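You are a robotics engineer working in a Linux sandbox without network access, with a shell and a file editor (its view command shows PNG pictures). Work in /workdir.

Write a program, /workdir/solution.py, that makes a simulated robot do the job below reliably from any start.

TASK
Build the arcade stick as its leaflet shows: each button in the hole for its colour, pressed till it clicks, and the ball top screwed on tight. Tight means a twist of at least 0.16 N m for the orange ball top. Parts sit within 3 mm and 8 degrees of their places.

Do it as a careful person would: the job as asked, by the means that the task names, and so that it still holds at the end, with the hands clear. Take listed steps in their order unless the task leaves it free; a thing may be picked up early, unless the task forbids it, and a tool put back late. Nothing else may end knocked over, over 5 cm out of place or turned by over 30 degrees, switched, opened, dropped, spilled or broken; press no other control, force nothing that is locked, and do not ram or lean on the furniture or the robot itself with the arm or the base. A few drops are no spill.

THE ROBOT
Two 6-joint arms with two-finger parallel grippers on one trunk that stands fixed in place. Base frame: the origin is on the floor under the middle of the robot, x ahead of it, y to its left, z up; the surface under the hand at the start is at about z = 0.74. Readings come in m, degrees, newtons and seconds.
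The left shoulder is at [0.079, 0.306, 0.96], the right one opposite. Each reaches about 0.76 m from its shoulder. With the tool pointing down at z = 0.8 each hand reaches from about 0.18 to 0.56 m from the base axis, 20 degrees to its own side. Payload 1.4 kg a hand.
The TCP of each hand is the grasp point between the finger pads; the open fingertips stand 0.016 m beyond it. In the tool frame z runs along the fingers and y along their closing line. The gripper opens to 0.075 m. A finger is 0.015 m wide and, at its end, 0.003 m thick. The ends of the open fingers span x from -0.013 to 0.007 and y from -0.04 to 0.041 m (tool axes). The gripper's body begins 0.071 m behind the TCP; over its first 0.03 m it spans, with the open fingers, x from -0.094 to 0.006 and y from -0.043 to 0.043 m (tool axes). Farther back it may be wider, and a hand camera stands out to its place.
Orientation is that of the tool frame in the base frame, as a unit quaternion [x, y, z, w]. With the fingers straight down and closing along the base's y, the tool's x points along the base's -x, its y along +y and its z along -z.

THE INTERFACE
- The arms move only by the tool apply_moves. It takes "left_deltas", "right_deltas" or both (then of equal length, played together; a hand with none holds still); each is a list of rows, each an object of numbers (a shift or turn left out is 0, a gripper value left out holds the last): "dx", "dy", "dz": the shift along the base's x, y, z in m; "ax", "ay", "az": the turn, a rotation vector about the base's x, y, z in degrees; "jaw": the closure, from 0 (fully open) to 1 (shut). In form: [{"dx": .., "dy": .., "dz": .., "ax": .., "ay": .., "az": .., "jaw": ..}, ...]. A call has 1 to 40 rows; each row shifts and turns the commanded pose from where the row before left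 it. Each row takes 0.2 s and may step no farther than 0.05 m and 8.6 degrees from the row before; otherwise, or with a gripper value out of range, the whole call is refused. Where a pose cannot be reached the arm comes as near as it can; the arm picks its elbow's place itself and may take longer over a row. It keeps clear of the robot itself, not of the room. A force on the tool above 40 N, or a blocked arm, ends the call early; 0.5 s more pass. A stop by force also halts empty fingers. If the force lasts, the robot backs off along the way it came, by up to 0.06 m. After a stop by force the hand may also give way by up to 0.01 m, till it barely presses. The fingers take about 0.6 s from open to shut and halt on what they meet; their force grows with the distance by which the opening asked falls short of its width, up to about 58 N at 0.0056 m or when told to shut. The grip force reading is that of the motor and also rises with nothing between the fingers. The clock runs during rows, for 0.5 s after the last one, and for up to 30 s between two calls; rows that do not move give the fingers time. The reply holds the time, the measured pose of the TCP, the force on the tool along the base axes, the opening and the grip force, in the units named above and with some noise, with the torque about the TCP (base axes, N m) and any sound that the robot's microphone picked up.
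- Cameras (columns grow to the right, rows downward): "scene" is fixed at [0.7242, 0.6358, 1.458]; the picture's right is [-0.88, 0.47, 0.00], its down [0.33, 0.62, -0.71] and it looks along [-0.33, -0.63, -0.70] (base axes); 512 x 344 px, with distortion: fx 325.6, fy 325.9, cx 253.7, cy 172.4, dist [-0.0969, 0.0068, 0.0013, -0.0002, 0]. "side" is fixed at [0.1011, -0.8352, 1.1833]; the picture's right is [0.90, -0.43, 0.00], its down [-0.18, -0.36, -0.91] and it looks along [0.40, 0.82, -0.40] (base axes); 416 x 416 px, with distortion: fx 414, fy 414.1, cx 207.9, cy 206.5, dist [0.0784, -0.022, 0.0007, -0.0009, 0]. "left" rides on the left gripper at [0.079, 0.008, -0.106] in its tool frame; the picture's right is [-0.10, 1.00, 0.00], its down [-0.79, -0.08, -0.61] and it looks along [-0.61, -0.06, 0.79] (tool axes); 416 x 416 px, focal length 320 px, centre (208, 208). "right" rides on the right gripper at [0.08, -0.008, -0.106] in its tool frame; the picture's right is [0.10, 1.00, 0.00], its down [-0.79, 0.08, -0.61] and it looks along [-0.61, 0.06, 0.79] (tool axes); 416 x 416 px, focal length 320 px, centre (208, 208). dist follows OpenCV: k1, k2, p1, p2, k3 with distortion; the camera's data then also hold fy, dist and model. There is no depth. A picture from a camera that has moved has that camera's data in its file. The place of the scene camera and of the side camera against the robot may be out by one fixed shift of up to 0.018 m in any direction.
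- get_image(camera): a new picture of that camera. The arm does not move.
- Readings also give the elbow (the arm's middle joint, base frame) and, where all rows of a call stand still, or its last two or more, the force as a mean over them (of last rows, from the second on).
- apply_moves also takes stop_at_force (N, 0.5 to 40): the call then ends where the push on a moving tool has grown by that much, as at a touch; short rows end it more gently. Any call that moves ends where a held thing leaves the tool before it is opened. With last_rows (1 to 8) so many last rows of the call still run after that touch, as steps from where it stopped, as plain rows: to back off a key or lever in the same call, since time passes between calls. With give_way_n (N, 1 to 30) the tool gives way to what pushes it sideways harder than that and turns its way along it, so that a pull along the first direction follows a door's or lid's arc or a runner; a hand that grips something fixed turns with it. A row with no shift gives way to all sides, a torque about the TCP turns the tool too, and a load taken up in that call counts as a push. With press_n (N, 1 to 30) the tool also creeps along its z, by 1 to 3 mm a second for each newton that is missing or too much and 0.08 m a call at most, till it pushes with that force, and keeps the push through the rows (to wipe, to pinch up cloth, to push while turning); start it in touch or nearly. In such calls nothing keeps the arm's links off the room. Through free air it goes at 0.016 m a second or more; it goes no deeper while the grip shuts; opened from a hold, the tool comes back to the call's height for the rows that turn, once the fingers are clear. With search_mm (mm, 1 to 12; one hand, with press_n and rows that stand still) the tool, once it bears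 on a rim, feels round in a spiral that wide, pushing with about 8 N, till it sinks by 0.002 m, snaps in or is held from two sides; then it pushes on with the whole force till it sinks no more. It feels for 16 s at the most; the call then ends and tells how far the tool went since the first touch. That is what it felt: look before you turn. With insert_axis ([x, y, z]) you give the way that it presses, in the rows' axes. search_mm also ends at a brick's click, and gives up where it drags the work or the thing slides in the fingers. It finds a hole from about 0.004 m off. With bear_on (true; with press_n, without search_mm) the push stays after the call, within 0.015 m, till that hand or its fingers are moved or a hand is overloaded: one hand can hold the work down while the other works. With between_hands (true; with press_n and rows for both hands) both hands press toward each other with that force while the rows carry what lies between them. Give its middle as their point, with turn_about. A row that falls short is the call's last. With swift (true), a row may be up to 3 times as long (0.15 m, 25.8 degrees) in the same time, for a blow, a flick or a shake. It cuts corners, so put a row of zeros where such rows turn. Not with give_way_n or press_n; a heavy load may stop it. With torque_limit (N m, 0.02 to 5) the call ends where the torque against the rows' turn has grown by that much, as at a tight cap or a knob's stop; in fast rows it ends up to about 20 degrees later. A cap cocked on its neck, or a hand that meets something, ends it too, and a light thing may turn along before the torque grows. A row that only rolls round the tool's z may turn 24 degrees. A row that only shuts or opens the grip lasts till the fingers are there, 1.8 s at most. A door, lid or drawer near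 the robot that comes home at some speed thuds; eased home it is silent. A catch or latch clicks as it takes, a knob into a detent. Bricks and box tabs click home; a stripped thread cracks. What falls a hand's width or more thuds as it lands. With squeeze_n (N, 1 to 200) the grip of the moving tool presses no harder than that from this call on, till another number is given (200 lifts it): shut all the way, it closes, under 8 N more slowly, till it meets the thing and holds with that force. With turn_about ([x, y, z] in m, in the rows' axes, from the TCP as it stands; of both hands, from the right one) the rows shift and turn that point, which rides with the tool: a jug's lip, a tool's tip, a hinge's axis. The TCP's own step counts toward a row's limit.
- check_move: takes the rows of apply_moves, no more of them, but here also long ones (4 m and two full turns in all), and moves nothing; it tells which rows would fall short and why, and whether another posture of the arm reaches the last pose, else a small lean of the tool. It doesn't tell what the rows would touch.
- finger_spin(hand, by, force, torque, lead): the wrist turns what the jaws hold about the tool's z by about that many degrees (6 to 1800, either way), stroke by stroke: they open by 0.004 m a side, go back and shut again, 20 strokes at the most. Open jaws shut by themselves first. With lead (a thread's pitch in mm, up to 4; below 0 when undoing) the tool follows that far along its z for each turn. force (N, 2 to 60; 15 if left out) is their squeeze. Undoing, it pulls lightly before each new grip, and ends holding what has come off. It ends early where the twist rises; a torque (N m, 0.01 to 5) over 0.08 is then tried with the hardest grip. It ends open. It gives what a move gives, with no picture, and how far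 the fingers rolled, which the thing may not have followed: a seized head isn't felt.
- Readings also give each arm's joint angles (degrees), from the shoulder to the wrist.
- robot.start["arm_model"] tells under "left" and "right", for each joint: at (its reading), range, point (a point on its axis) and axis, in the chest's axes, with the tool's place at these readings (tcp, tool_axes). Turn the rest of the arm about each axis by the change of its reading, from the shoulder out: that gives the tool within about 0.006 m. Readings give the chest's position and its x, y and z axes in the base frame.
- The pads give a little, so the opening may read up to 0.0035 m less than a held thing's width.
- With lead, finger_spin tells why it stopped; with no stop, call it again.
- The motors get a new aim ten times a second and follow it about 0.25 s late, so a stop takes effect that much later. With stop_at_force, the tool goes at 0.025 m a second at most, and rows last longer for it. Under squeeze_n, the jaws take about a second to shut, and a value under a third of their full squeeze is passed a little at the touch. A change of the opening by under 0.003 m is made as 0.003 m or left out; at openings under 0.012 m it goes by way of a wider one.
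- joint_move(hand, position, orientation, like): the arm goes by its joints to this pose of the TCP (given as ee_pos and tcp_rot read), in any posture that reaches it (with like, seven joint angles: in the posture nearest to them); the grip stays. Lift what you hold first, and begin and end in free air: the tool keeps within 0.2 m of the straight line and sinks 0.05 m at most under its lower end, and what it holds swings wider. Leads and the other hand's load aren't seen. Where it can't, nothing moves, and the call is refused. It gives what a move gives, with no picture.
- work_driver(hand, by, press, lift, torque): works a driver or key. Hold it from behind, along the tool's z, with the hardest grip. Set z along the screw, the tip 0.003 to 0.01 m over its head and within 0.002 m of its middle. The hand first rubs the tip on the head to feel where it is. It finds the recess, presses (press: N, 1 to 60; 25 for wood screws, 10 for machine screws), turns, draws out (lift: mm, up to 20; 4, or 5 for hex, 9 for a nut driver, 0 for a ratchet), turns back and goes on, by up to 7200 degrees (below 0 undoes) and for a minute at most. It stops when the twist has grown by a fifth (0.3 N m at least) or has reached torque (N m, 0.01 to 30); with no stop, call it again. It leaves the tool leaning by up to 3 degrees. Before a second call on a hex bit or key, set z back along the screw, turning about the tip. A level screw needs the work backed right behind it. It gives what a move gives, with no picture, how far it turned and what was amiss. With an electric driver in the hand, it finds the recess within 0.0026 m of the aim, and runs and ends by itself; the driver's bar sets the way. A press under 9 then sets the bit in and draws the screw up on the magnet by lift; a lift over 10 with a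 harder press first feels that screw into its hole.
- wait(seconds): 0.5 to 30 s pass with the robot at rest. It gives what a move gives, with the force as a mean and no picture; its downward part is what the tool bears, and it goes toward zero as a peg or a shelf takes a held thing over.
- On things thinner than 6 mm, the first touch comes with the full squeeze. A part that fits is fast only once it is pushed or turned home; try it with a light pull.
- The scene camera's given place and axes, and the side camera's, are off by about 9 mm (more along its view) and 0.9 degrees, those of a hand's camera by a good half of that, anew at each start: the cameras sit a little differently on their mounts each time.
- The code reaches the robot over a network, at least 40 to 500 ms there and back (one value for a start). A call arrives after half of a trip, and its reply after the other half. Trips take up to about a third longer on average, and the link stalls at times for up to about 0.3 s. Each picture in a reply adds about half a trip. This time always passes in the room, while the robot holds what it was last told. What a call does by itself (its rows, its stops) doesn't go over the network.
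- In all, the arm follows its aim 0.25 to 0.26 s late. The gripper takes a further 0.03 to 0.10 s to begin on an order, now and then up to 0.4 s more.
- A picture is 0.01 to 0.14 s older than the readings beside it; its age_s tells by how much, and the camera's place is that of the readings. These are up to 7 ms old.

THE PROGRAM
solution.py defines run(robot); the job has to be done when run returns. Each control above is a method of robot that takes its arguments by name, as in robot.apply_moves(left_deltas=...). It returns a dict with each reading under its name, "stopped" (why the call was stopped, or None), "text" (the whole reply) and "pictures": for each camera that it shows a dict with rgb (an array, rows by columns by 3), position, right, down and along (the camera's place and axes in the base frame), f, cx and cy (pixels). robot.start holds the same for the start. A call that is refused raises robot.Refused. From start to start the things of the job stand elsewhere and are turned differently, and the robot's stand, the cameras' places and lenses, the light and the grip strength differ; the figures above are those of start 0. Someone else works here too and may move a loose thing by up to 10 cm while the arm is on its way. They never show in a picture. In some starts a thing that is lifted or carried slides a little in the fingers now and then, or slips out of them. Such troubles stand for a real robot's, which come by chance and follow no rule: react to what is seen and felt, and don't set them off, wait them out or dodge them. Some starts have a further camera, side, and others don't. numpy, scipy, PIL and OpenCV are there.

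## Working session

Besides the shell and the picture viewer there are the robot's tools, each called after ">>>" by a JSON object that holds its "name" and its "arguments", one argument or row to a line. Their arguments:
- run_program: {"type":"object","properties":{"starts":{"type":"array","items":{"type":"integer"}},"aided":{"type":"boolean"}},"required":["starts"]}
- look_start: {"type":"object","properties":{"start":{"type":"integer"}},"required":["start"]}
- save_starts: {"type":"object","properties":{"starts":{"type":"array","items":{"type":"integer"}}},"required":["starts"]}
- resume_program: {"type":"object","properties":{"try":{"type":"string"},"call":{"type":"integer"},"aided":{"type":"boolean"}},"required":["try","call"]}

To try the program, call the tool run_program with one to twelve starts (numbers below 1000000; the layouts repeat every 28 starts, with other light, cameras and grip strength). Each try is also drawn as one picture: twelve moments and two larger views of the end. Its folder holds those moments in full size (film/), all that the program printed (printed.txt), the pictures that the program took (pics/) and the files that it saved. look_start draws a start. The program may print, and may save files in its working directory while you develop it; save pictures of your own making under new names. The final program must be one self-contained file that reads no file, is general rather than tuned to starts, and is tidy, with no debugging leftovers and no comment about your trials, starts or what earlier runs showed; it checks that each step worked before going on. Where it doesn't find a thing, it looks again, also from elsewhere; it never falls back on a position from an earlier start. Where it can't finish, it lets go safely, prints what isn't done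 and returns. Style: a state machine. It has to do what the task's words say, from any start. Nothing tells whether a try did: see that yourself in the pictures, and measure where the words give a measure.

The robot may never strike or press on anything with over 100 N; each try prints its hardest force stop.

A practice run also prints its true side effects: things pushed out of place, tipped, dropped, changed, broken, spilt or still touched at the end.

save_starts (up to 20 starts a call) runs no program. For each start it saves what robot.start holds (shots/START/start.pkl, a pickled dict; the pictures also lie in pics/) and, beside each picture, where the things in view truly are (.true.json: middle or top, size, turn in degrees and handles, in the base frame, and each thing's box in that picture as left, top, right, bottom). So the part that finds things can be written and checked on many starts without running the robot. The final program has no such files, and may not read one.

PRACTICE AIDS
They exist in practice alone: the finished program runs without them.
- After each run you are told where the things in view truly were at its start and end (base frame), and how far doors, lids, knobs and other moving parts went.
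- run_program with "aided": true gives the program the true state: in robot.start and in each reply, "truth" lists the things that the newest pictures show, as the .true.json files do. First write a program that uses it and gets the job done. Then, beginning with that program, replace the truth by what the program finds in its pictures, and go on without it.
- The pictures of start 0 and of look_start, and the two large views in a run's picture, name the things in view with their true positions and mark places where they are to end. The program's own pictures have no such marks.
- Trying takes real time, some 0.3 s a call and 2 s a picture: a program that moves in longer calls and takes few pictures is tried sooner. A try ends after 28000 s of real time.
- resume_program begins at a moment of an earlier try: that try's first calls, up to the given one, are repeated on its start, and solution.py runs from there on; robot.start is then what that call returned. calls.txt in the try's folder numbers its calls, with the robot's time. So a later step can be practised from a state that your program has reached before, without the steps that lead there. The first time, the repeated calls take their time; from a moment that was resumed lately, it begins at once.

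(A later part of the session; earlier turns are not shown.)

View /workdir/v/a.png

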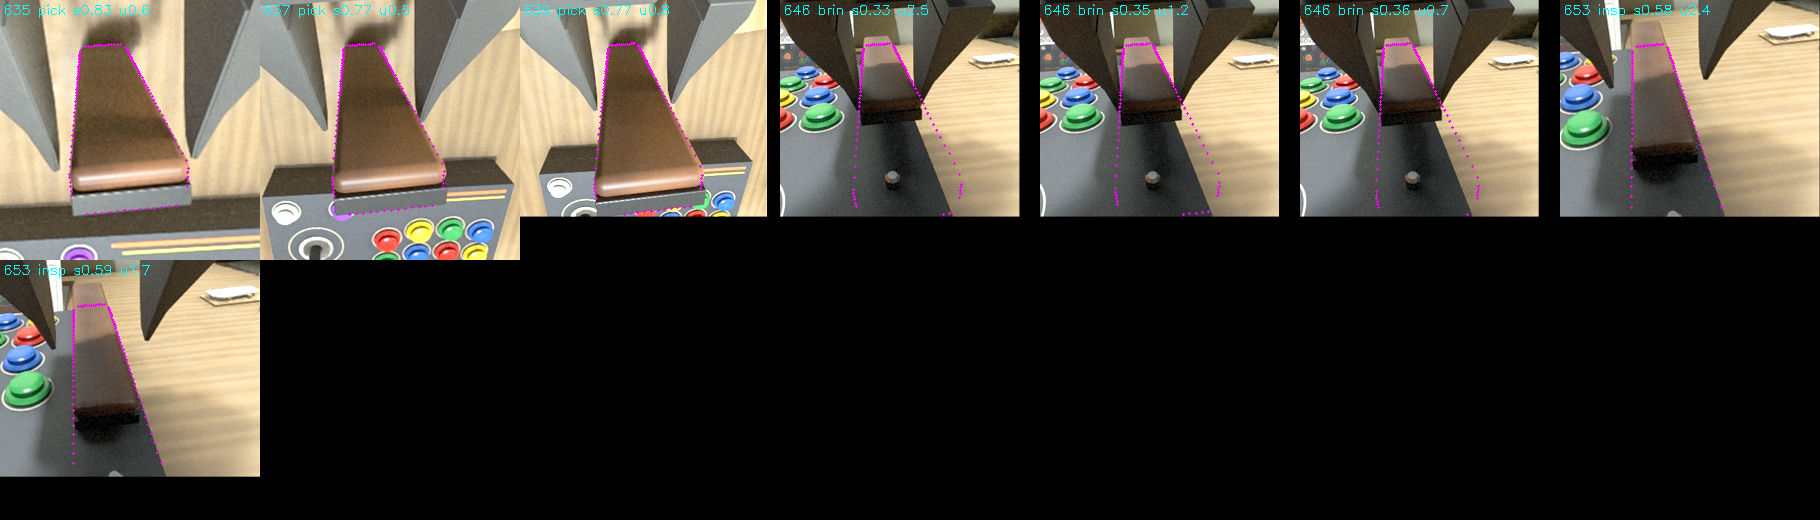

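```bash
cd /workdir && wc -l src/*.py && cat src/m5_hand.py
```

```text
   187 src/m0_head.py
   333 src/m1_arm.py
   345 src/m2_see.py
   268 src/m2b_parts.py
    75 src/m2c_search.py
   310 src/m3_plan.py
    95 src/m4_bench.py
   454 src/m4b_find.py
   358 src/m5_hand.py
   378 src/m6_builder.py
  2803 total


# ---------------------------------------------------------------------------------------------
# What a hand can do

class Setback(Exception):
    """Something did not go as planned."""


HARDEST = 200              # N; asks for the gripper's full force
HELD_UP = 8                # N; an upward force that tells of something under the hand
STILL = np.zeros(6)
PROBE = 10 * MM            # how far a part is sent past a rim, to tell whether it follows
FEELING = 0.5              # N; the push with which a part feels its way in, for each mm of rubbing
TWIST = 0.8 * DEG          # of the palm rest as it feels for its pegs, for each mm of rubbing
FINGERTIP = 16 * MM        # beyond the TCP
BALL_OPENING = BALL.width + 20 * MM
BALL_TORQUE = 0.3          # N m; well above the 0.16 that make the ball tight
MOST_BALL_TURNS = 7
SHAFT_OPENING = 32 * MM
DRAG_GIVE = 7 * MM         # by which the hand falls behind its readings as it slides the case
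DRAG_LIFT = 0.3            # the upward share of that pull, which eases the case's feet

# By how much a part may have slid and turned in the fingers, how many poses are tried for that,
# and the edge score that it takes to believe it.
SLIPS = (0, 0, 30, 0), (3 * MM, 2.5 * DEG, 45, 0.1), (3 * MM, 10 * DEG, 90, 0.22)


class Hand:
    """An arm at work on the bench. The part that it holds has its guess in the tool's frame."""

    def __init__(self, arm, bench):
        self.arm, self.bench = arm, bench
        self.part, self.parked, self.tours = None, False, 0
        self.target = None         # the tool's pose at the work that it last set out for

    # -- getting about

    def look(self):
        reply = self.arm.link.call('get_image', camera=self.arm.side)
        return View(reply['pictures'][self.arm.side], self.arm)

    def balls(self, opening=None):
        balls = hand_balls(self.arm, max(self.arm.opening, opening or 0))
        if self.part:
            points = carry(self.part.guess.pose, self.part.shape.hull())
            balls = np.vstack([balls, np.c_[points, np.zeros(len(points))]])
        return balls

    def expect(self, stopped):
        if stopped:
            raise Setback(f'the {self.arm.side} arm {stopped}')

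    def travel(self, pose, opening=None):
        arm, self.parked = self.arm, False
        arm.get_in_step()
        for margin in (18 * MM, 8 * MM):
            path = find_path(arm, arm.q, arm.joints_for(pose), self.balls(opening),
                             self.bench.solids(), margin)
            if path is not None:
                break
        else:
            raise Setback(f'the {arm.side} arm finds no free way')
        self.expect(arm.follow(path, opening=opening))
        if not is_near(arm.command, arm.reading, 25 * MM, 6 * DEG):
            arm.in_step = False
            raise Setback(f'the {arm.side} arm falls short')

    def come_above(self, tool, opening=None, height=HOVER):
        self.target = tool
        self.travel(shift(*way_up(tool) * height) @ tool, opening)

    def way_out(self, height):
        """Joint readings that lift the tool as far as the arm reaches; where the robot's body is
        in the way, they draw it back along the fingers."""
        arm, pose, paths = self.arm, self.arm.pose, []
        for way in (way_up(pose), unit(UP - pose[:3, 2]), -pose[:3, 2]):
            q = arm.joints_for(rigid(np.eye(3), np.linspace(0, height, 6)[:, None] * way) @ pose)
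            q = q[:max(np.cumprod(arm.slack(q) > 0).sum(), 2)]
            paths.append((clearance(arm, q[1:], self.balls(), ROBOT_BODY, 0).min(), q))
        return max(paths, key=lambda path: min(path[0], -2 * MM))[1]

    def rise(self, height=HOVER):
        self.expect(self.arm.follow(self.way_out(height)))

    def station(self, heading, reach, height, pitch):
        """A pose of the tool round the arm's base; the heading counts toward the arm's own side."""
        heading *= np.sign(self.arm.chain.base[1]) * DEG
        place = self.arm.chain.base + [reach * np.cos(heading), reach * np.sin(heading), height]
        return tool_pose(place, heading, pitch * DEG)

    def park(self):
        if not self.parked:
            self.travel(self.station(60, 0.24, 1.0, 0))
            self.parked = True

    def views_from(self, poses):
        """Looks from those of the poses that the hand can get to."""
        for pose in poses:
            try:
                self.travel(pose, None if self.part else FULL_OPENING)
            except Setback:
                continue
            yield self.look()

    def views_of(self, target, nearest, count):
        self.tours += 1
        return self.views_from(vantages(self.arm, self.balls(FULL_OPENING), self.bench.solids(),
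                                        target, nearest, count, self.tours))

    def survey(self, swing):
        """Looks all round from high up; swing (degrees) turns the whole tour."""
        rounds = (0.25, 0.95, -17), (0.24, 1.03, 6), (0.41, 0.97, 12)
        return self.views_from(self.station(heading + swing, *pose)
                               for k, pose in enumerate(rounds)
                               for heading in range(100 - 12 * k, -55, -35)[::(-1) ** k])

    def get_clear(self):
        """Lifts the hand off what it may touch, with its part if it still holds that freely."""
        if self.part and (self.has_lost() or self.part.shape is BALL and self.is_caught()):
            self.part = None
        if not self.part:
            self.arm.grip(self.arm.opening + FINGER_ROOM * (self.arm.read('grip_force') > 2))
        self.arm.follow(self.way_out(np.clip(TABLE + 0.16 - self.arm.pose[2, 3], 0, 0.08)))

    # -- taking and leaving parts

    def watch(self, part, drift):
        """Measures a loose part anew; the camera may have drifted by these steps (columns)."""
        points = carry(part.guess.pose, part.shape.hull())
        view = unobstructed(self.look(), self.bench, points, part)
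        drift = transfer(view.eye, part.guess.pose[:3, 3]) @ drift
        part.guess = part.guess.widened(drift * np.repeat([[1], [0]], 3, 0))
        if part.shape is not REST and view.shows(view.project(points), 2, BY_THING).mean() < 0.6:
            return
        fit = fit_part(view, part.shape, part.guess)
        outline = carry(fit.seen, part.shape.hull())
        coloured = has_colour(view, outline, LOOKS[part.name][0], 'wood')
        if fit.merit < (0.3 if part.shape is REST else 0.15 if coloured else 0.27):
            self.bench.loose.remove(part)
            raise Setback(f'the {part.name} is not where it was seen')
        part.guess = fit

    def take(self, part, tool):
        arm, shape = self.arm, part.shape
        grasp, up = invert(part.guess.pose) @ tool, way_up(tool)
        self.come_above(tool, shape.width + FINGER_ROOM)
        self.watch(part, np.c_[arm.doubt(arm.q), columns(3 * MM, 3 * MM, 0, 0, 0, 0)])
        for height in (18 * MM, 0, 0, 0, 0):
            target = shift(*up * height) @ part.guess.pose @ grasp
            if length(target[:3, 3] - arm.pose[:3, 3]) > 2 * MM:
                self.expect(arm.descend(target, up if height else UP))
                self.watch(part, arm.play(arm.q))
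            if arm.read('wrist_force')[2] > HELD_UP:
                break
        if length((part.guess.pose @ grasp - arm.pose)[:3, 3]) > 7 * MM:
            raise Setback(f'the hand does not get at the {part.name}')
        self.bench.loose.remove(part)
        self.expect(arm.grip(0, squeeze_n=HARDEST))
        if not shape.width / 2 < arm.opening < shape.width + 2 * MM:
            raise Setback(f'the fingers have missed the {part.name}')
        inside = squared(shape, part.guess.carried(invert(arm.pose)))
        self.part = Part(part.name, shape, loosened(shape, inside, 0.6 * MM, DEG))
        self.rise()

    def has_lost(self):
        return self.arm.opening < self.part.shape.width / 2

    def held_in(self, view, blind=False):
        """The held part as the view shows it; failing that and if blind, as it is thought to be."""
        part, shape = self.part, self.part.shape
        if self.has_lost():
            raise Setback(f'the {part.name} has slipped out')
        fits, merits = [], []
        for slide, tilt, draws, handicap in SLIPS:
            guess = loosened(shape, part.guess, slide, tilt).carried(view.tool)
            fits.append(fit_part(view, shape, guess, draws))
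            merits.append(fits[-1].merit - handicap)
        best = np.argmax(merits)
        if fits[best].score < 0.2:
            if blind:
                return part.guess.carried(view.tool)
            raise Setback(f'the {part.name} cannot be made out in the fingers')
        if best:
            part.guess = loosened(shape, fits[best].carried(invert(view.tool)), 0.6 * MM, DEG)
        return fits[best]

    def try_other_foot(self):
        """Takes another side of the held ball for the one with the hole, which may lie hidden."""
        guess = self.part.guess
        pitch = 45 * DEG * (tilt_of(guess.pose) > np.pi - 22 * DEG)
        turned = invert(tool_pose(np.zeros(3), 0, pitch))
        guess.pose = shift(*self.part.place) @ turned @ shift(*-BALL.middle)

    def let_go(self):
        part, self.part = self.part, None
        self.expect(self.arm.grip(part.shape.width + FINGER_ROOM))
        self.rise()

    def lay_down(self):
        """Lowers the part on to whatever is under it, and lets go."""
        self.arm.descend(shift(z=TABLE - self.arm.pose[2, 3]) @ self.arm.pose, stop_at_force=5)
        self.let_go()

    def set_down(self, tool):
        """Sets the part on the table, where it would be with the tool at this pose."""
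        arm, part = self.arm, self.part
        spot = tool @ part.guess.pose
        self.come_above(tool)
        view = self.look()
        inside = invert(view.tool) @ self.held_in(view, blind=True).pose
        self.expect(arm.descend(shift(z=-3 * MM) @ spot @ invert(inside)))
        left = displaced(spot, step_between(spot, arm.pose @ inside) * [1, 1, 0, 0, 0, 1])
        guess = Guess(left, columns(MM, MM, 0.5 * MM, 0, 0, 2 * DEG * (part.shape is REST)))
        steady = part.shape is REST or part.shape is not BALL and tilt_of(left) < DEG
        self.bench.loose.append(Part(part.name, part.shape, guess, studied=steady))
        self.let_go()

    # -- fitting parts

    def aim(self, step):
        """Looks at the held part and the case. Returns the tool's pose, as a function of the
        part's height, that has the part above its seat."""
        view = self.look()
        held = self.held_in(view)
        case = case_in(view.without([carry(held.seen, step.shape.hull())]), self.bench)
        if case is None or case.sought > 30 and case.share < 0.5:
            raise Setback('the case is not where it was seen')
        likes = step.seat(case.pose, 0) @ step.shape.likes
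        seat = likes[(likes[:, :3, :3] * held.pose[:3, :3]).sum((1, 2)).argmax()]
        if step.shape is not REST:
            seat = seat @ turn('z', bearing((invert(seat) @ held.pose)[:3, 0]))
        tool = seat @ invert(held.pose) @ view.tool
        q = self.arm.joints_for(shift(z=step.release) @ tool)[None]
        if self.arm.slack(q) < 0 or clearance(self.arm, q, hand_balls(self.arm, self.arm.opening),
                                              self.bench.solids()) < -3 * MM:
            raise Setback(f'the {step.name} has shifted too far in the fingers')
        return lambda height: shift(z=height) @ tool

    def feel_in(self, tool_at, rim, widths):
        """Lowers the part on to a rim and, if need be, rubs it about there. True once past it."""
        arm, rows, inside = self.arm, np.arange(1, 41), self.part.guess.pose
        past = tool_at(rim - PROBE / 3)[2, 3]
        for width in widths:
            if width:
                swell = width * np.sin(rows * np.pi / 40)
                spiral = swell * MM * np.exp(2j * np.pi * rows / 7 + 1j * width)
                twists = swell * TWIST * (self.part.shape is REST) * np.sin(2 * np.pi * rows / 11)
                poses = tool_at(rim) @ inside @ turn('z', twists) @ invert(inside)
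                poses = shift(spiral.real, spiral.imag) @ poses
                self.expect(arm.bear(poses, -FEELING * width * UP))
            self.expect(arm.descend(tool_at(rim - PROBE)))
            if arm.pose[2, 3] < past:
                return True
            if width == widths[0]:
                past = min(past, arm.pose[2, 3] - PROBE / 4)
        return False

    def is_caught(self):
        """Whether the held part stays where it is under a light pull."""
        before = self.arm.pose
        self.expect(self.arm.go(shift(z=12 * MM) @ before, stride=3 * MM))
        return self.arm.pose[2, 3] - before[2, 3] < 4 * MM

    def insert(self, step, tool):
        """Puts the part into its seat, where it would be let go with the tool at this pose."""
        arm, top = self.arm, step.rims[0]
        above = shift(z=top - step.release) @ tool
        self.come_above(tool, height=top - step.release + 25 * MM)
        for widths in ((0, 3, 4.5), (0, 4, 6), (0, 5, 7)):
            self.expect(arm.descend(shift(z=12 * MM) @ above))
            tool_at = self.aim(step)
            past = all(self.feel_in(tool_at, rim, widths[step.shape is REST:]) for rim in step.rims)
            if past or step.shape is BALL and self.is_caught():
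                self.expect(arm.descend(tool_at(step.release)))
                return self.let_go()
            above = tool_at(top)
            self.expect(arm.go(shift(z=22 * MM) @ above, stride=5 * MM))
        raise Setback(f'the {step.name} does not go in')

    def press(self, tool):
        """Presses with the shut fingers, harder and harder. True once something has clicked."""
        arm = self.arm
        lowest_edge = np.clip(35 * MM * tool[2, 0], -6 * MM, 6 * MM)
        tool = tool @ shift(x=lowest_edge)
        self.come_above(tool, 0, 20 * MM)
        self.expect(arm.descend(tool))
        arm.link.sounds.clear()
        for force in (15, 21, 28):
            ramp = force * np.r_[np.linspace(0, 1, 8), 1, 1, 0.6, 0.3, 0]
            self.expect(arm.bear(np.tile(tool, (len(ramp), 1, 1)), -ramp[:, None] * UP))
            if clicked := any('snap' in sound or 'click' in sound for sound in arm.link.sounds):
                break
        self.rise(35 * MM)
        return clicked

    def come_to(self, tool, opening):
        """Goes down to a pose that is meant against the case; returns the correction needed."""
        self.come_above(tool, opening)
        case = case_in(self.look(), self.bench)
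        if case is None or case.sought > 30 and case.share < 0.5:
            raise Setback('the case is not where it was seen')
        correction = case.pose @ invert(self.bench.case)
        self.expect(self.arm.descend(correction @ tool))
        return correction

    def screw(self, stroke):
        """Turns the ball, stroke by stroke, till its twist stops two strokes in a row early on."""
        arm, reached, turned, stops = self.arm, len(stroke) // 2, 0, 0
        stroke = arm.joints_for(self.come_to(stroke[reached], BALL_OPENING) @ stroke)
        while stops < 2:
            if turned > MOST_BALL_TURNS * 360 * DEG:
                raise Setback('the ball top does not get tight')
            arm.get_in_step()
            self.expect(arm.follow(stroke[:reached + 1:2][::-1], swing=8.3 * DEG))
            self.expect(arm.rows([STILL], opening=0, squeeze_n=HARDEST))
            if abs(arm.opening - BALL.width) > 6 * MM:
                raise Setback('the fingers have missed the ball top')
            stopped = arm.follow(stroke, torque_limit=BALL_TORQUE) or ''
            reached = length(stroke - arm.q).argmin()
            arm.grip(BALL_OPENING)
            if 'torque' not in stopped and 'left the tool' not in stopped:
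                self.expect(stopped)
            stops = stops + 1 if 'torque' in stopped and reached * HEADING_STEP < 40 * DEG else 0
            turned += max(reached * HEADING_STEP, 40 * DEG)
        self.rise()

    def drag(self, tool, way):
        """Slides the case over the table by its shaft, pulling harder till it has come along."""
        arm = self.arm
        self.come_to(tool, SHAFT_OPENING)
        self.expect(arm.grip(0, squeeze_n=HARDEST))
        if not 3 * MM < arm.opening < 17 * MM:
            raise Setback('the fingers have missed the shaft')
        start, way = arm.pose, way + DRAG_GIVE * unit(way)
        for force in np.arange(0, 20, 1.5):
            pull = force * (unit(way) + DRAG_LIFT * UP)
            self.expect(arm.bear((shift(*way) @ start)[None], pull, stride=3 * MM))
            if (arm.pose - start)[:3, 3] @ unit(way) > length(way) - 2 * MM:
                break
        self.expect(arm.grip(SHAFT_OPENING))
        self.rise()


def squared(shape, inside):
    """The guess at a part in the tool's frame, once the pads have centred and squared it."""
    middle, rotation = carry(inside.pose, shape.middle[None])[0], inside.pose[:3, :3]
    across = rotation @ unit(rotation[1] * shape.faces)
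    swing = np.r_[0, -middle[1], 0, np.cross(across, [0, 1, 0])]
    swing = transfer(middle, inside.pose[:3, 3]) @ swing
    return Guess(displaced(inside.pose, swing), inside.doubt * np.c_[[1, 0, 1, 1, 1, 1]])


def loosened(shape, inside, slide, tilt):
    """The guess at a held part that may have slid between the pads and turned about their line."""
    pivot = transfer(carry(inside.pose, shape.middle[None])[0], inside.pose[:3, 3])
    return inside.widened(columns(slide, min(slide, 0.3 * MM), slide, 0, 0, 0),
                          pivot @ columns(0, 0, 0, min(tilt, DEG / 2), tilt, min(tilt, DEG / 2)))
```

```bash
cd /workdir && cat src/m4b_find.py
```

```text
# ---------------------------------------------------------------------------------------------
# Finding the loose parts, and what else is on the table

# Colours, as log(red / green) and log(blue / green), with their spreads.
TINTS = {'red': (1.25, -0.4, 0.4, 0.4), 'yellow': (0.23, -1.7, 0.2, 0.65),
         'green': (-0.7, -0.8, 0.4, 0.4), 'blue': (-0.35, 0.55, 0.35, 0.35),
         'purple': (0.6, 0.7, 0.3, 0.4), 'orange': (0.75, -1.5, 0.2, 0.6),
         'white': (0.04, -0.1, 0.13, 0.22), 'black': (0.18, -0.28, 0.35, 0.5),
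         'wood': (0.23, -0.42, 0.13, 0.22), 'brown': (0.3, -0.22, 0.2, 0.25)}
# Under a sheen, a vivid colour keeps its hue: that, its spread (degrees) and the least saturation.
HUES = {'red': (4, 10, 0.3), 'orange': (24, 5, 0.5), 'yellow': (47, 9, 0.42),
        'green': (124, 28, 0.17), 'blue': (221, 18, 0.2), 'purple': (282, 25, 0.2)}
LIT_WOOD = np.array([4.94, 4.7, 4.33])      # the table with its sheen, as logarithms of its colours

# For each kind of part: its colour, the height at which to look for it, the radius of a spot
# that it fills, and a radius beyond it (mm).
LOOKS = {**{f'{colour} button': (colour, 20, 11, 28)
            for colour in ('red', 'yellow', 'green', 'blue', 'purple', 'white')},
         'ball top': ('orange', 20, 11, 28), 'dust washer': ('white', 11, 20, 32),
         'shaft cover': ('black', 11, 8, 24), 'palm rest': ('brown', 11, 0, 0)}

MAP_REACH = length(MAP_POINTS[..., None, :] - ARM_BASES).min(-1)      # from the nearer arm
PATCH = CELL * np.moveaxis(np.mgrid[-28:29, -28:29], 0, -1)


def averaged(image, region):
    """For each cell of a map, its mean over a region of the PATCH round that cell."""
    margin = min(np.argwhere(region).min(), len(region) - 1 - np.argwhere(region).max())
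    kernel = np.float32(region[margin:len(region) - margin, margin:len(region) - margin])
    return cv2.filter2D(np.float32(image), -1, kernel / kernel.sum(),
                        borderType=cv2.BORDER_CONSTANT)


def ring(inner, outer):
    return (length(PATCH) >= inner) & (length(PATCH) <= outer)


def likeness(logs, shown, colour):
    """How much (up to 1) a map, given by the logarithms of its colours, shows a colour."""
    if colour == 'brown':
        return np.clip(logs @ [5, -10, 5], -1, 0.5)
    red, blue, red_spread, blue_spread = TINTS[colour]
    like = np.exp(-((logs[..., 0] - logs[..., 1] - red) / red_spread) ** 2
                  - ((logs[..., 2] - logs[..., 1] - blue) / blue_spread) ** 2)
    if colour in ('white', 'black'):
        light, around = logs[..., 2] if colour == 'white' else logs.max(2), ring(25 * MM, 45 * MM)
        contrast = light - averaged(light * shown, around) / (averaged(shown, around) + 1e-4)
        like = like * np.clip(2 * contrast if colour == 'white' else -1.5 * contrast - 0.3, 0, 1)
    if colour in HUES:
        hue, spread, palest = HUES[colour]
        hsv = cv2.cvtColor(np.float32(np.exp(logs)), cv2.COLOR_RGB2HSV)
        by_hue = np.exp(-(((hsv[..., 0] - hue + 180) % 360 - 180) / spread) ** 2)
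        like = np.maximum(like, by_hue * np.clip((hsv[..., 1] - palest) / 0.2, 0, 1))
    return like


def in_sight(view, points, bench):
    """Whether the view shows points, which the case or the robot's body may hide."""
    toward = unit(view.eye - points)
    shown = view.shows(view.project(points), 3) & (toward[..., 2] > np.sin(17 * DEG))
    points, toward, clear = points[shown], toward[shown], True
    for solid in (bench.case_solid(), PLATFORM):
        for height in solid.pose[2, 3] + solid.half[2] * np.array([-0.7, 0.2, 0.95]):
            way = np.maximum(height - points[:, 2:], 0) / toward[:, 2:]
            clear = clear & (solid.distance(points + way * toward) > 0)
    shown[shown] = clear
    return shown


def beyond_case(bench, places):
    return (abs((places - bench.case[:2, 3]) @ bench.case[:2, :2]) - CASE_HALF).max(-1)


def ground(bench, places):
    """The level of the table, or of the case's top, at places."""
    return TABLE + CASE_HEIGHT * (beyond_case(bench, places) < 0)


def colour_maps(views, bench, height, colours):
    """Maps of colours, as the views show them at a height over the ground; and where they do."""
    points = map_at(ground(bench, MAP_POINTS) + height)
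    sums, total = np.zeros((len(colours),) + points.shape[:2]), np.zeros(points.shape[:2])
    for view in views:
        shown = in_sight(view, points, bench)
        smooth = cv2.GaussianBlur(view.rgb, (0, 0), 1)
        image = sample(smooth, view.project(points), cv2.INTER_LINEAR)
        weight = shown * (0.3 / length(points - view.eye)) ** 2
        sums += [weight * likeness(np.log(image + 8), shown, colour) for colour in colours]
        total += weight
    return dict(zip(colours, sums / (total + 0.1))), total > 0


def spot_votes(image, inner, outer, vivid):
    """How much a spot stands out against all sides; a vivid one may have its like beside it."""
    sector = np.rint(bearing(PATCH) / (30 * DEG)) % 12
    sides = [averaged(image, ring(outer, outer + 14 * MM) & (sector == k)) for k in range(12)]
    return averaged(image, ring(0, inner)) - (2 * np.mean(sides, 0) if vivid else np.max(sides, 0))


def bar_votes(image, yaw):
    """How much a bar of the palm rest's size stands out against both sides."""
    local = PATCH @ turn('z', yaw)[:2, :2]
    beyond = (abs(local) - REST.half[:2]).max(-1)
    sides = [averaged(image, (beyond > 0) & (beyond < 25 * MM) & (sign * local[..., 1] > 0))
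             for sign in (-1, 1)]
    return averaged(image, beyond < 0) - np.max(sides, 0)


def likely_places(views, bench, names):
    """For each kind of part, places and yaws at which the views seem to show it, the best first."""
    maps = {}
    for height in {LOOKS[name][1] for name in names}:
        colours = sorted({LOOKS[name][0] for name in names if LOOKS[name][1] == height})
        maps[height], seen = colour_maps(views, bench, height * MM, colours + ['wood'])
    floor = (maps[height]['wood'] > 0.15) | ~seen | (beyond_case(bench, MAP_POINTS) < 0)
    free = (MAP_REACH < 0.77) & (abs(beyond_case(bench, MAP_POINTS)) > 6 * MM)
    for solid in bench.on_case():
        free &= solid.distance(map_at(solid.pose[2, 3])) > 4 * MM
    holes = carry(bench.case, RING_MIDDLES[:-1])[:, :2]
    places = {}
    for name in names:
        colour, height, inner, outer = LOOKS[name]
        if inner:
            votes = spot_votes(maps[height][colour], inner * MM, outer * MM, colour in HUES)[None]
        else:
            votes = np.array([bar_votes(maps[height][colour], yaw)
                              for yaw in np.arange(0, 180, 5) * DEG])
        best = votes.max(0) * free * averaged(floor, ring(30 * MM, 60 * MM))
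        if colour == 'black':
            best *= length(MAP_POINTS[..., None, :] - holes).min(-1) > 26 * MM
        least = 0.22 if colour in HUES else 0.12
        cells = np.argwhere((best == cv2.dilate(best, np.ones((9, 9)))) & (best > least))
        places[name] = [(MAP_POINTS[i, j], votes[:, i, j].argmax() * np.pi / len(votes))
                        for i, j in cells[np.argsort(-best[tuple(cells.T)])][:12]]
    return places


def unobstructed(view, bench, points, part=None):
    """The view with those things masked that stand between it and the points of a part."""
    points = points[::len(points) // 24 + 1]
    way = points[:, None] + (view.eye - points)[:, None] * np.linspace(0.12, 1, 30)[:, None] ** 1.5
    return view.without(solid.corners() for solid in bench.things(part) + [PLATFORM]
                        if solid.distance(way).min() < 0 < solid.distance(points).mean())


def best_views(views, bench, points, count, part=None):
    """The views that show the points of a part best, taken from places apart from each other."""
    middle, chosen = points.mean(0), []
    merits = [in_sight(view, points, bench).mean() ** 2 / length(middle - view.eye)
              for view in views]
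    for k in np.argsort(merits)[::-1]:
        if merits[k] > max(0.3 * max(merits), 0.5) and len(chosen) < count and all(
                length(views[k].eye - view.eye) > 30 * MM for view in chosen):
            view = unobstructed(views[k], bench, points, part)
            chosen += [view] * bool(view.shows(view.project(points), 2, BY_THING).mean() > 0.5)
    return chosen


def silhouette(view, points):
    return cv2.fillConvexPoly(0 * view.hidden, cv2.convexHull(np.int32(view.project(points))), 1)


def sticks_out(view, points, colour):
    """Whether the view shows a vivid colour some way outside the points, too."""
    scale = length(points[0] - view.eye) / view.focal[0]
    beyond = scale * cv2.distanceTransform(1 - silhouette(view, points), cv2.DIST_L2, 3)
    band = (beyond > 3 * MM) & (beyond < 8 * MM) & (view.hidden == 0)
    like = likeness(np.log(cv2.GaussianBlur(view.rgb, (0, 0), 1) + 8), band, colour)
    return (like[band] > 0.4).sum() > 0.08 * band.sum()


def has_colour(view, points, colour, background):
    """Whether the view shows the colour within the points, rather than that of the background."""
    inside = silhouette(view, points)
    around = cv2.dilate(inside, np.ones((25, 25))) - inside
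    inside, around = (view.rgb[mask > view.hidden] for mask in (inside, around))
    if not len(inside) or not len(around):
        return False
    logs = np.log(np.median(inside, 0) + 8)
    contrast = logs.mean() - np.log(np.percentile(around, 30) + 8)
    if colour in (background, 'black'):
        return contrast > 0.2 if colour == background else contrast < -0.15
    own, other = (length(logs[::2] - logs[1] - TINTS[name][:2]) for name in (colour, background))
    return own < 1.4 * other


def fit_in_views(views, shape, guess, draws):
    """Fits a part to one view after the other; its score is then the mean over the views."""
    scores = []
    for view in views:
        blur = transfer(view.eye, guess.pose[:3, 3]) @ view.arm.doubt(view.q)
        guess = fit_part(view, shape, guess, draws, blur)
        scores.append(guess.merit)
        if max(scores) < 0.2 * len(scores):
            break
    guess.score = sum(scores) / (len(views) + 0.3)
    return guess


def resting_guesses(shape, place, yaw, level):
    """The ways in which a part may lie at a place, the usual one first."""
    levels = [level + RAILS_HEIGHT, level] if shape is WASHER and level == TABLE else [level]
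    ways = [(yaw, tilt, level) for level in levels for tilt in shape.stands]
    ways += [(turned, tilt, level) for tilt in shape.lies
             for turned in np.arange(0, 180 if shape.reversible else 360, 30) * DEG]
    for turned, tilt, level in ways:
        pose = shape.lying(place, turned, tilt, level)
        swing = 10 * DEG if tilt in shape.lies else 3 * DEG * (shape is REST)
        pivot = transfer(np.r_[place, level], pose[:3, 3])
        yield Guess(pose, pivot @ columns(6 * MM, 6 * MM, 0.5 * MM, 0, 0, swing))


def leaning_guesses(bench, shape, place, yaw):
    """The ways in which a part that has fallen may lean on something at a place."""
    for turned, tilt in np.multiply(shape.leans, DEG):
        pose = shift(*place) @ turn('z', yaw + turned) @ turn('y', tilt) @ shift(*-shape.middle)
        pose = shape.resting(pose, ground(bench, carry(pose, shape.hull())[:, :2]))
        yield Guess(pose, columns(6 * MM, 6 * MM, 5 * MM, 4 * DEG, 4 * DEG, 3 * DEG))


def examine(views, bench, shape, place, yaw, habit, part=None):
    """How the views show a part to lie at about a place; or None.

    habit is the edge score by which the usual way of lying is preferred to the others.
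    """
    guesses = list(resting_guesses(shape, place, yaw, ground(bench, place)))
    views = best_views(views, bench, carry(guesses[0].pose, shape.hull()), 3, part)
    if not views:
        return None
    fits = [fit_in_views(views, shape, guess, 6) for guess in guesses]
    for fit in fits[1:]:
        fit.score -= habit
    best = max(fits, key=lambda fit: fit.score)
    if 0.15 < best.score < 0.55:
        for guess in leaning_guesses(bench, shape, best.pose[:2, 3], bearing(best.pose[:3, 0])):
            fits.append(fit_in_views(views, shape, guess, 20))
            fits[-1].score -= habit + 0.08
    return max(fits, key=lambda fit: fit.score)


def find_parts(views, bench, names, habit):
    """Looks for a loose part for each of the names, and notes on the bench those that it finds."""
    kinds = [name for name in LOOKS if name in names]
    for name, places in likely_places(views, bench, kinds).items():
        shape, count, fits = SHAPES[name], names.count(name), []
        for place, yaw in places:
            taken = ([part.place for part in bench.loose]
                     + [fit.pose[:3, 3] for fit in fits if fit.score > 0.4])
            if sum(fit.score > 0.55 for fit in fits) < count and all(
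                    length(place - other[:2]) > 22 * MM for other in taken):
                fits += filter(None, [examine(views, bench, shape, place, yaw, habit)])
        fits = sorted((fit for fit in fits if fit.score > 0.38), key=lambda fit: -fit.score)
        for fit in fits[:count]:
            plain = 'button' in name and fit.score > 0.5 and tilt_of(fit.pose) < DEG
            bench.loose.append(Part(name, shape, fit, studied=plain))


def find_hole(views, bench, centre, expected):
    """The direction of the hole of a ball: as the views show it, else as expected."""
    rng = np.random.default_rng(0)
    directions = unit(rng.normal(size=(6000, 3)))
    across = unit(np.cross(directions, rng.normal(size=(6000, 3))))
    rim = circle(1, 0, 8)[:, :2] @ np.stack([across, np.cross(directions, across)], 1)
    mouths = centre + BALL.middle[2] * directions
    guess = Guess(shift(*centre - BALL.middle), columns(MM, MM, MM, 0, 0, 0))
    sums, total = 0, 0.3
    for view in views:
        fit = fit_in_views([view], BALL, guess, 1)
        places = mouths + fit.seen[:3, 3] + BALL.middle - centre
        red = np.log(cv2.GaussianBlur(view.rgb[..., 0], (0, 0), 0.8) + 8)
        inner, outer = (sample(red, view.project(places[:, None] + radius * rim), cv2.INTER_LINEAR)
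                        for radius in (1.6 * MM, 5 * MM))
        facing = (unit(view.eye - places) * directions).sum(1)
        weight = np.clip(facing - 0.3, 0, 1) * in_sight(view, places, bench) * (fit.score > 0.25)
        sums, total = sums + weight * (outer.min(1) - inner.mean(1)), total + weight
    darkness = sums / total
    if np.max(darkness) < 0.12:
        return expected
    near = directions @ directions[darkness.argmax()] > np.cos(20 * DEG)
    return unit(np.maximum(darkness - darkness.max() / 2, 0) * near @ directions)


def shows_underside(views, rest):
    """Whether the views show the palm rest's grey underside where its wooden top should be."""
    top, shares = carry(rest, REST.hull() * [0.9, 0.5, 0] + REST.height * UP), []
    for view in views:
        warmth, pixels = np.log(view.rgb + 8) @ np.float32([1, 0, -1]), view.project(top)
        on_top = sample(warmth, pixels[None])[0][view.shows(pixels, 2)]
        shares += list(on_top / np.percentile(warmth, 70))
    return np.median(shares or 1) < 0.3


def along_rails(views, washer):
    """The washer's pose, turned so that its x runs along the rails on which it lies."""
    foot = shift(*washer[:2, 3], TABLE)

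    def merit(yaw):
        board = foot @ turn('z', yaw) @ shift(y=-RAILS_PLACE)
        doubt = transfer(foot[:3, 3], board[:3, 3]) @ columns(MM, MM, 0, 0, 0, 3 * DEG)
        fits = [fit_part(view, BOARD, Guess(board, doubt), draws=3) for view in views]
        return sum(fit.merit for fit in fits), np.mean([
            yaw + step_between(board, fit.pose)[5] for fit in fits])

    _, yaw = max(map(merit, np.arange(0, 360, 8) * DEG))
    return shift(*washer[:3, 3]) @ turn('z', yaw)


def case_in(view, bench):
    """The case as the view shows it between what stands on it, near where it is thought to be."""
    view = view.without(solid.corners() for solid in bench.on_case())
    return fit_case(view, Guess(bench.case, columns(MM, MM, 0, 0, 0, 0.3 * DEG)))


def hanging_guess(step, case):
    """The ways in which a part may have got stuck on the way to its seat."""
    if step.shape in (BIG_BUTTON, SMALL_BUTTON):       # cocked in the hole, it leans on the rim
        pose, pivot = step.seat(case, -5 * MM), 9 * MM
        spreads = 1.5 * MM, 1.5 * MM, 4 * MM, 25 * DEG, 25 * DEG, 0
    else:
        way, tilt = step.rims[0] - step.home - step.leeway / 2, 5 * DEG * (step.shape is not BALL)
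        pose, pivot = step.seat(case, step.rims[0] - way / 2), step.shape.middle[2]
        spreads = 0.8 * MM, 0.8 * MM, way / 3, tilt, tilt, DEG * (step.shape is REST)
    return Guess(pose, transfer(pivot * UP, np.zeros(3)) @ columns(*spreads))


def fit_at_seat(view, bench, step, leeway):
    """By what edge score the view speaks for a part being in its seat, at most leeway short of
    home; and if it rather shows the part hanging above that, how."""
    height, head, colour = step.home + leeway / 2, step.shape.head, LOOKS[step.name][0]
    points = carry(step.seat(bench.case, height), head.hull())
    case = case_in(view.without([points]), bench)
    if case is None or not view.shows(view.project(points), 2).mean() > 0.3:
        return 0, None
    view, slack = unobstructed(view, bench, points), 0.6 * MM if case.matched > 40 else 1.2 * MM
    play = columns(*leeway / 3 * UP + slack, 0, 0, DEG / 2 * (head is REST))
    home = fit_part(view, head, Guess(step.seat(case.pose, height), play), draws=4)
    askew = fit_part(view, head, hanging_guess(step, case.pose), draws=150)
    for fit in (home, askew):
        fit.score *= head is REST or has_colour(view, carry(fit.seen, head.hull()), colour, 'white')
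    plain = home.score > (0.5 if head is REST else 0.28) and home.surprise < 4
    if 'button' in step.name and colour in HUES:
        view = view.without(solid.corners() for solid in bench.on_case())
        plain = plain and not sticks_out(view, carry(home.seen, head.hull()), colour)
    blends = head is COVER and unit(view.eye - points[0])[2] > 0.9      # from above, it looks grey
    lead = np.clip(home.score - askew.merit + 0.1, -0.18, 0.12 if plain else 0 if blends else -0.05)
    askew.pose = bench.case @ invert(case.pose) @ askew.pose
    return lead, askew if lead < 0.05 and askew.score > 0.4 else None


def room_on_table(solids):
    """For each cell of the map, its distance from the solids just above the table."""
    points = map_at(TABLE + 10 * MM)
    return reduce(np.minimum, (solid.distance(points) for solid in solids))


def hull_of(cells):
    """The cells of the map within the convex hull of some."""
    hull = np.zeros(cells.shape, np.uint8)
    return cv2.fillConvexPoly(hull, cv2.convexHull(np.int32(np.argwhere(cells)[:, ::-1])), 1) > 0


def log_colours(view, points):
    return np.log(sample(view.rgb, view.project(points), cv2.INTER_LINEAR) + 8)


def usual_colour(views, bench, points):
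    """The logarithms of the colour that the views mostly show at the points."""
    logs = np.vstack([log_colours(view, points[None])[0][in_sight(view, points, bench)]
                      for view in views])
    return np.median(logs - logs[:, 1:2], 0) + np.median(logs[:, 1])


def white_balance(views, bench):
    """The gains for a camera's colours with which its views show the case's top as grey."""
    top = map_at(TABLE + CASE_HEIGHT + MM)[beyond_case(bench, MAP_POINTS) < 0]
    colour = np.exp(usual_colour(views, bench, top)) - 8
    return colour.mean() / colour


class Terrain:
    """Where the table is bare, and how high the things that are no part of the job may be."""

    def __init__(self, views, bench):
        room = room_on_table(bench.things())
        known, points = room < 18 * MM, map_at(TABLE)
        self.firm = hull_of(known)         # between things that stand on it, the table is there
        usual = {arm: usual_colour([view for view in views if view.arm is arm], bench,
                                   points[self.firm][::7]) for arm in {view.arm for view in views}}
        wood, seen = np.zeros(known.shape), np.zeros(known.shape, bool)
        for view in views:
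            view = view.without(carry(part.guess.pose, part.shape.hull()) for part in bench.loose
                                if view.frames(view.project(part.place), -40))
            shown = in_sight(view, points, bench)
            logs = log_colours(view, points) - usual[view.arm] + LIT_WOOD
            shown &= logs.mean(2) > LIT_WOOD.mean() - 0.7      # dark things take on the wood's tint
            wood = np.maximum(wood, shown * likeness(logs, shown, 'wood'))
            seen |= shown
        wooden = ndimage.binary_opening(ndimage.median_filter(wood, 3) > 0.4)
        labels, _ = ndimage.label(wooden | known)
        self.bare = labels == np.bincount(labels[known]).argmax()
        taken = ndimage.binary_opening(seen & ~self.bare & hull_of(self.bare))
        taken = ndimage.binary_propagation(taken & (room > 60 * MM), mask=taken)      # no shadows
        taken = ndimage.binary_fill_holes(taken)
        heights = taken * (25 * MM + 2 * CELL * ndimage.distance_transform_edt(taken))
        levels = np.arange(27) * 2 * CELL
        self.field = 2 * CELL * ndimage.distance_transform_edt(
            ndimage.maximum_filter(heights, 2)[::2, ::2, None] <= levels)
        self.bounds = np.r_[MAP_CORNER, TABLE] + np.outer([0, 2 * CELL], self.field.shape)

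    def distance(self, points):
        cells = np.moveaxis(points - self.bounds[0], -1, 0) / (2 * CELL)
        return ndimage.map_coordinates(self.field, cells, order=1, cval=1.0) - CELL

    def is_bare(self, points):
        return ndimage.map_coordinates(self.bare, ((points[:, :2] - MAP_CORNER) / CELL).T, order=0)


def free_places(bench, solids, needed):
    """Places spread over the bare table, near the case, with so much room round them."""
    room = np.minimum(CELL * ndimage.distance_transform_edt(bench.terrain.bare),
                      room_on_table(solids))
    merit = (np.minimum(room, needed + 30 * MM) - 0.3 * abs(MAP_REACH - 0.38)
             - 0.1 * beyond_case(bench, MAP_POINTS))
    handy = (abs(MAP_REACH - 0.4) <= 0.2) & (MAP_POINTS[..., 0] >= 0.2)
    merit[(room < needed) | ~handy | ~bench.terrain.firm] = -np.inf
    places = []
    while len(places) < 12 and merit.max() > -np.inf:
        places.append(MAP_POINTS[np.unravel_index(merit.argmax(), merit.shape)])
        merit[length(MAP_POINTS - places[-1]) < 80 * MM] = -np.inf
    return places


def spots_for(bench, part, lying):
    """Poses in which a part can be set down: standing, and if need be on its side."""
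    shape, solids = part.shape, bench.solids(part)
    if bench.rack is not None:
        if shape is WASHER and not lying:
            return [bench.rack]
        solids.append(drum(bench.rack, 90 * MM, -0.1, 0.1))
    places = free_places(bench, solids, min(length(shape.hull()[:, :2]).max(), 55 * MM) + 25 * MM)
    yaws = np.arange(0, 180, 20 if shape is REST else 180) * DEG
    ways = [(place, yaw, 0.0) for place in places for yaw in yaws]
    if lying:
        ways += [(place, yaw * DEG, tilt) for place in places[:3] for yaw in range(0, 360, 45)
                 for tilt in ((np.pi / 2,) if shape in (BALL, REST) else shape.lies)]
    spots = [shape.lying(*way, TABLE) for way in ways]
    if shape is REST:
        line = np.linspace(-1, 1, 12)[:, None] * [REST.half[0], 0, 0] + REST.middle
        spots = [spot for spot in spots
                 if min(solid.distance(carry(spot, line)).min() for solid in solids) > 40 * MM
                 and bench.terrain.is_bare(carry(spot, line)).all()]
    return spots
```

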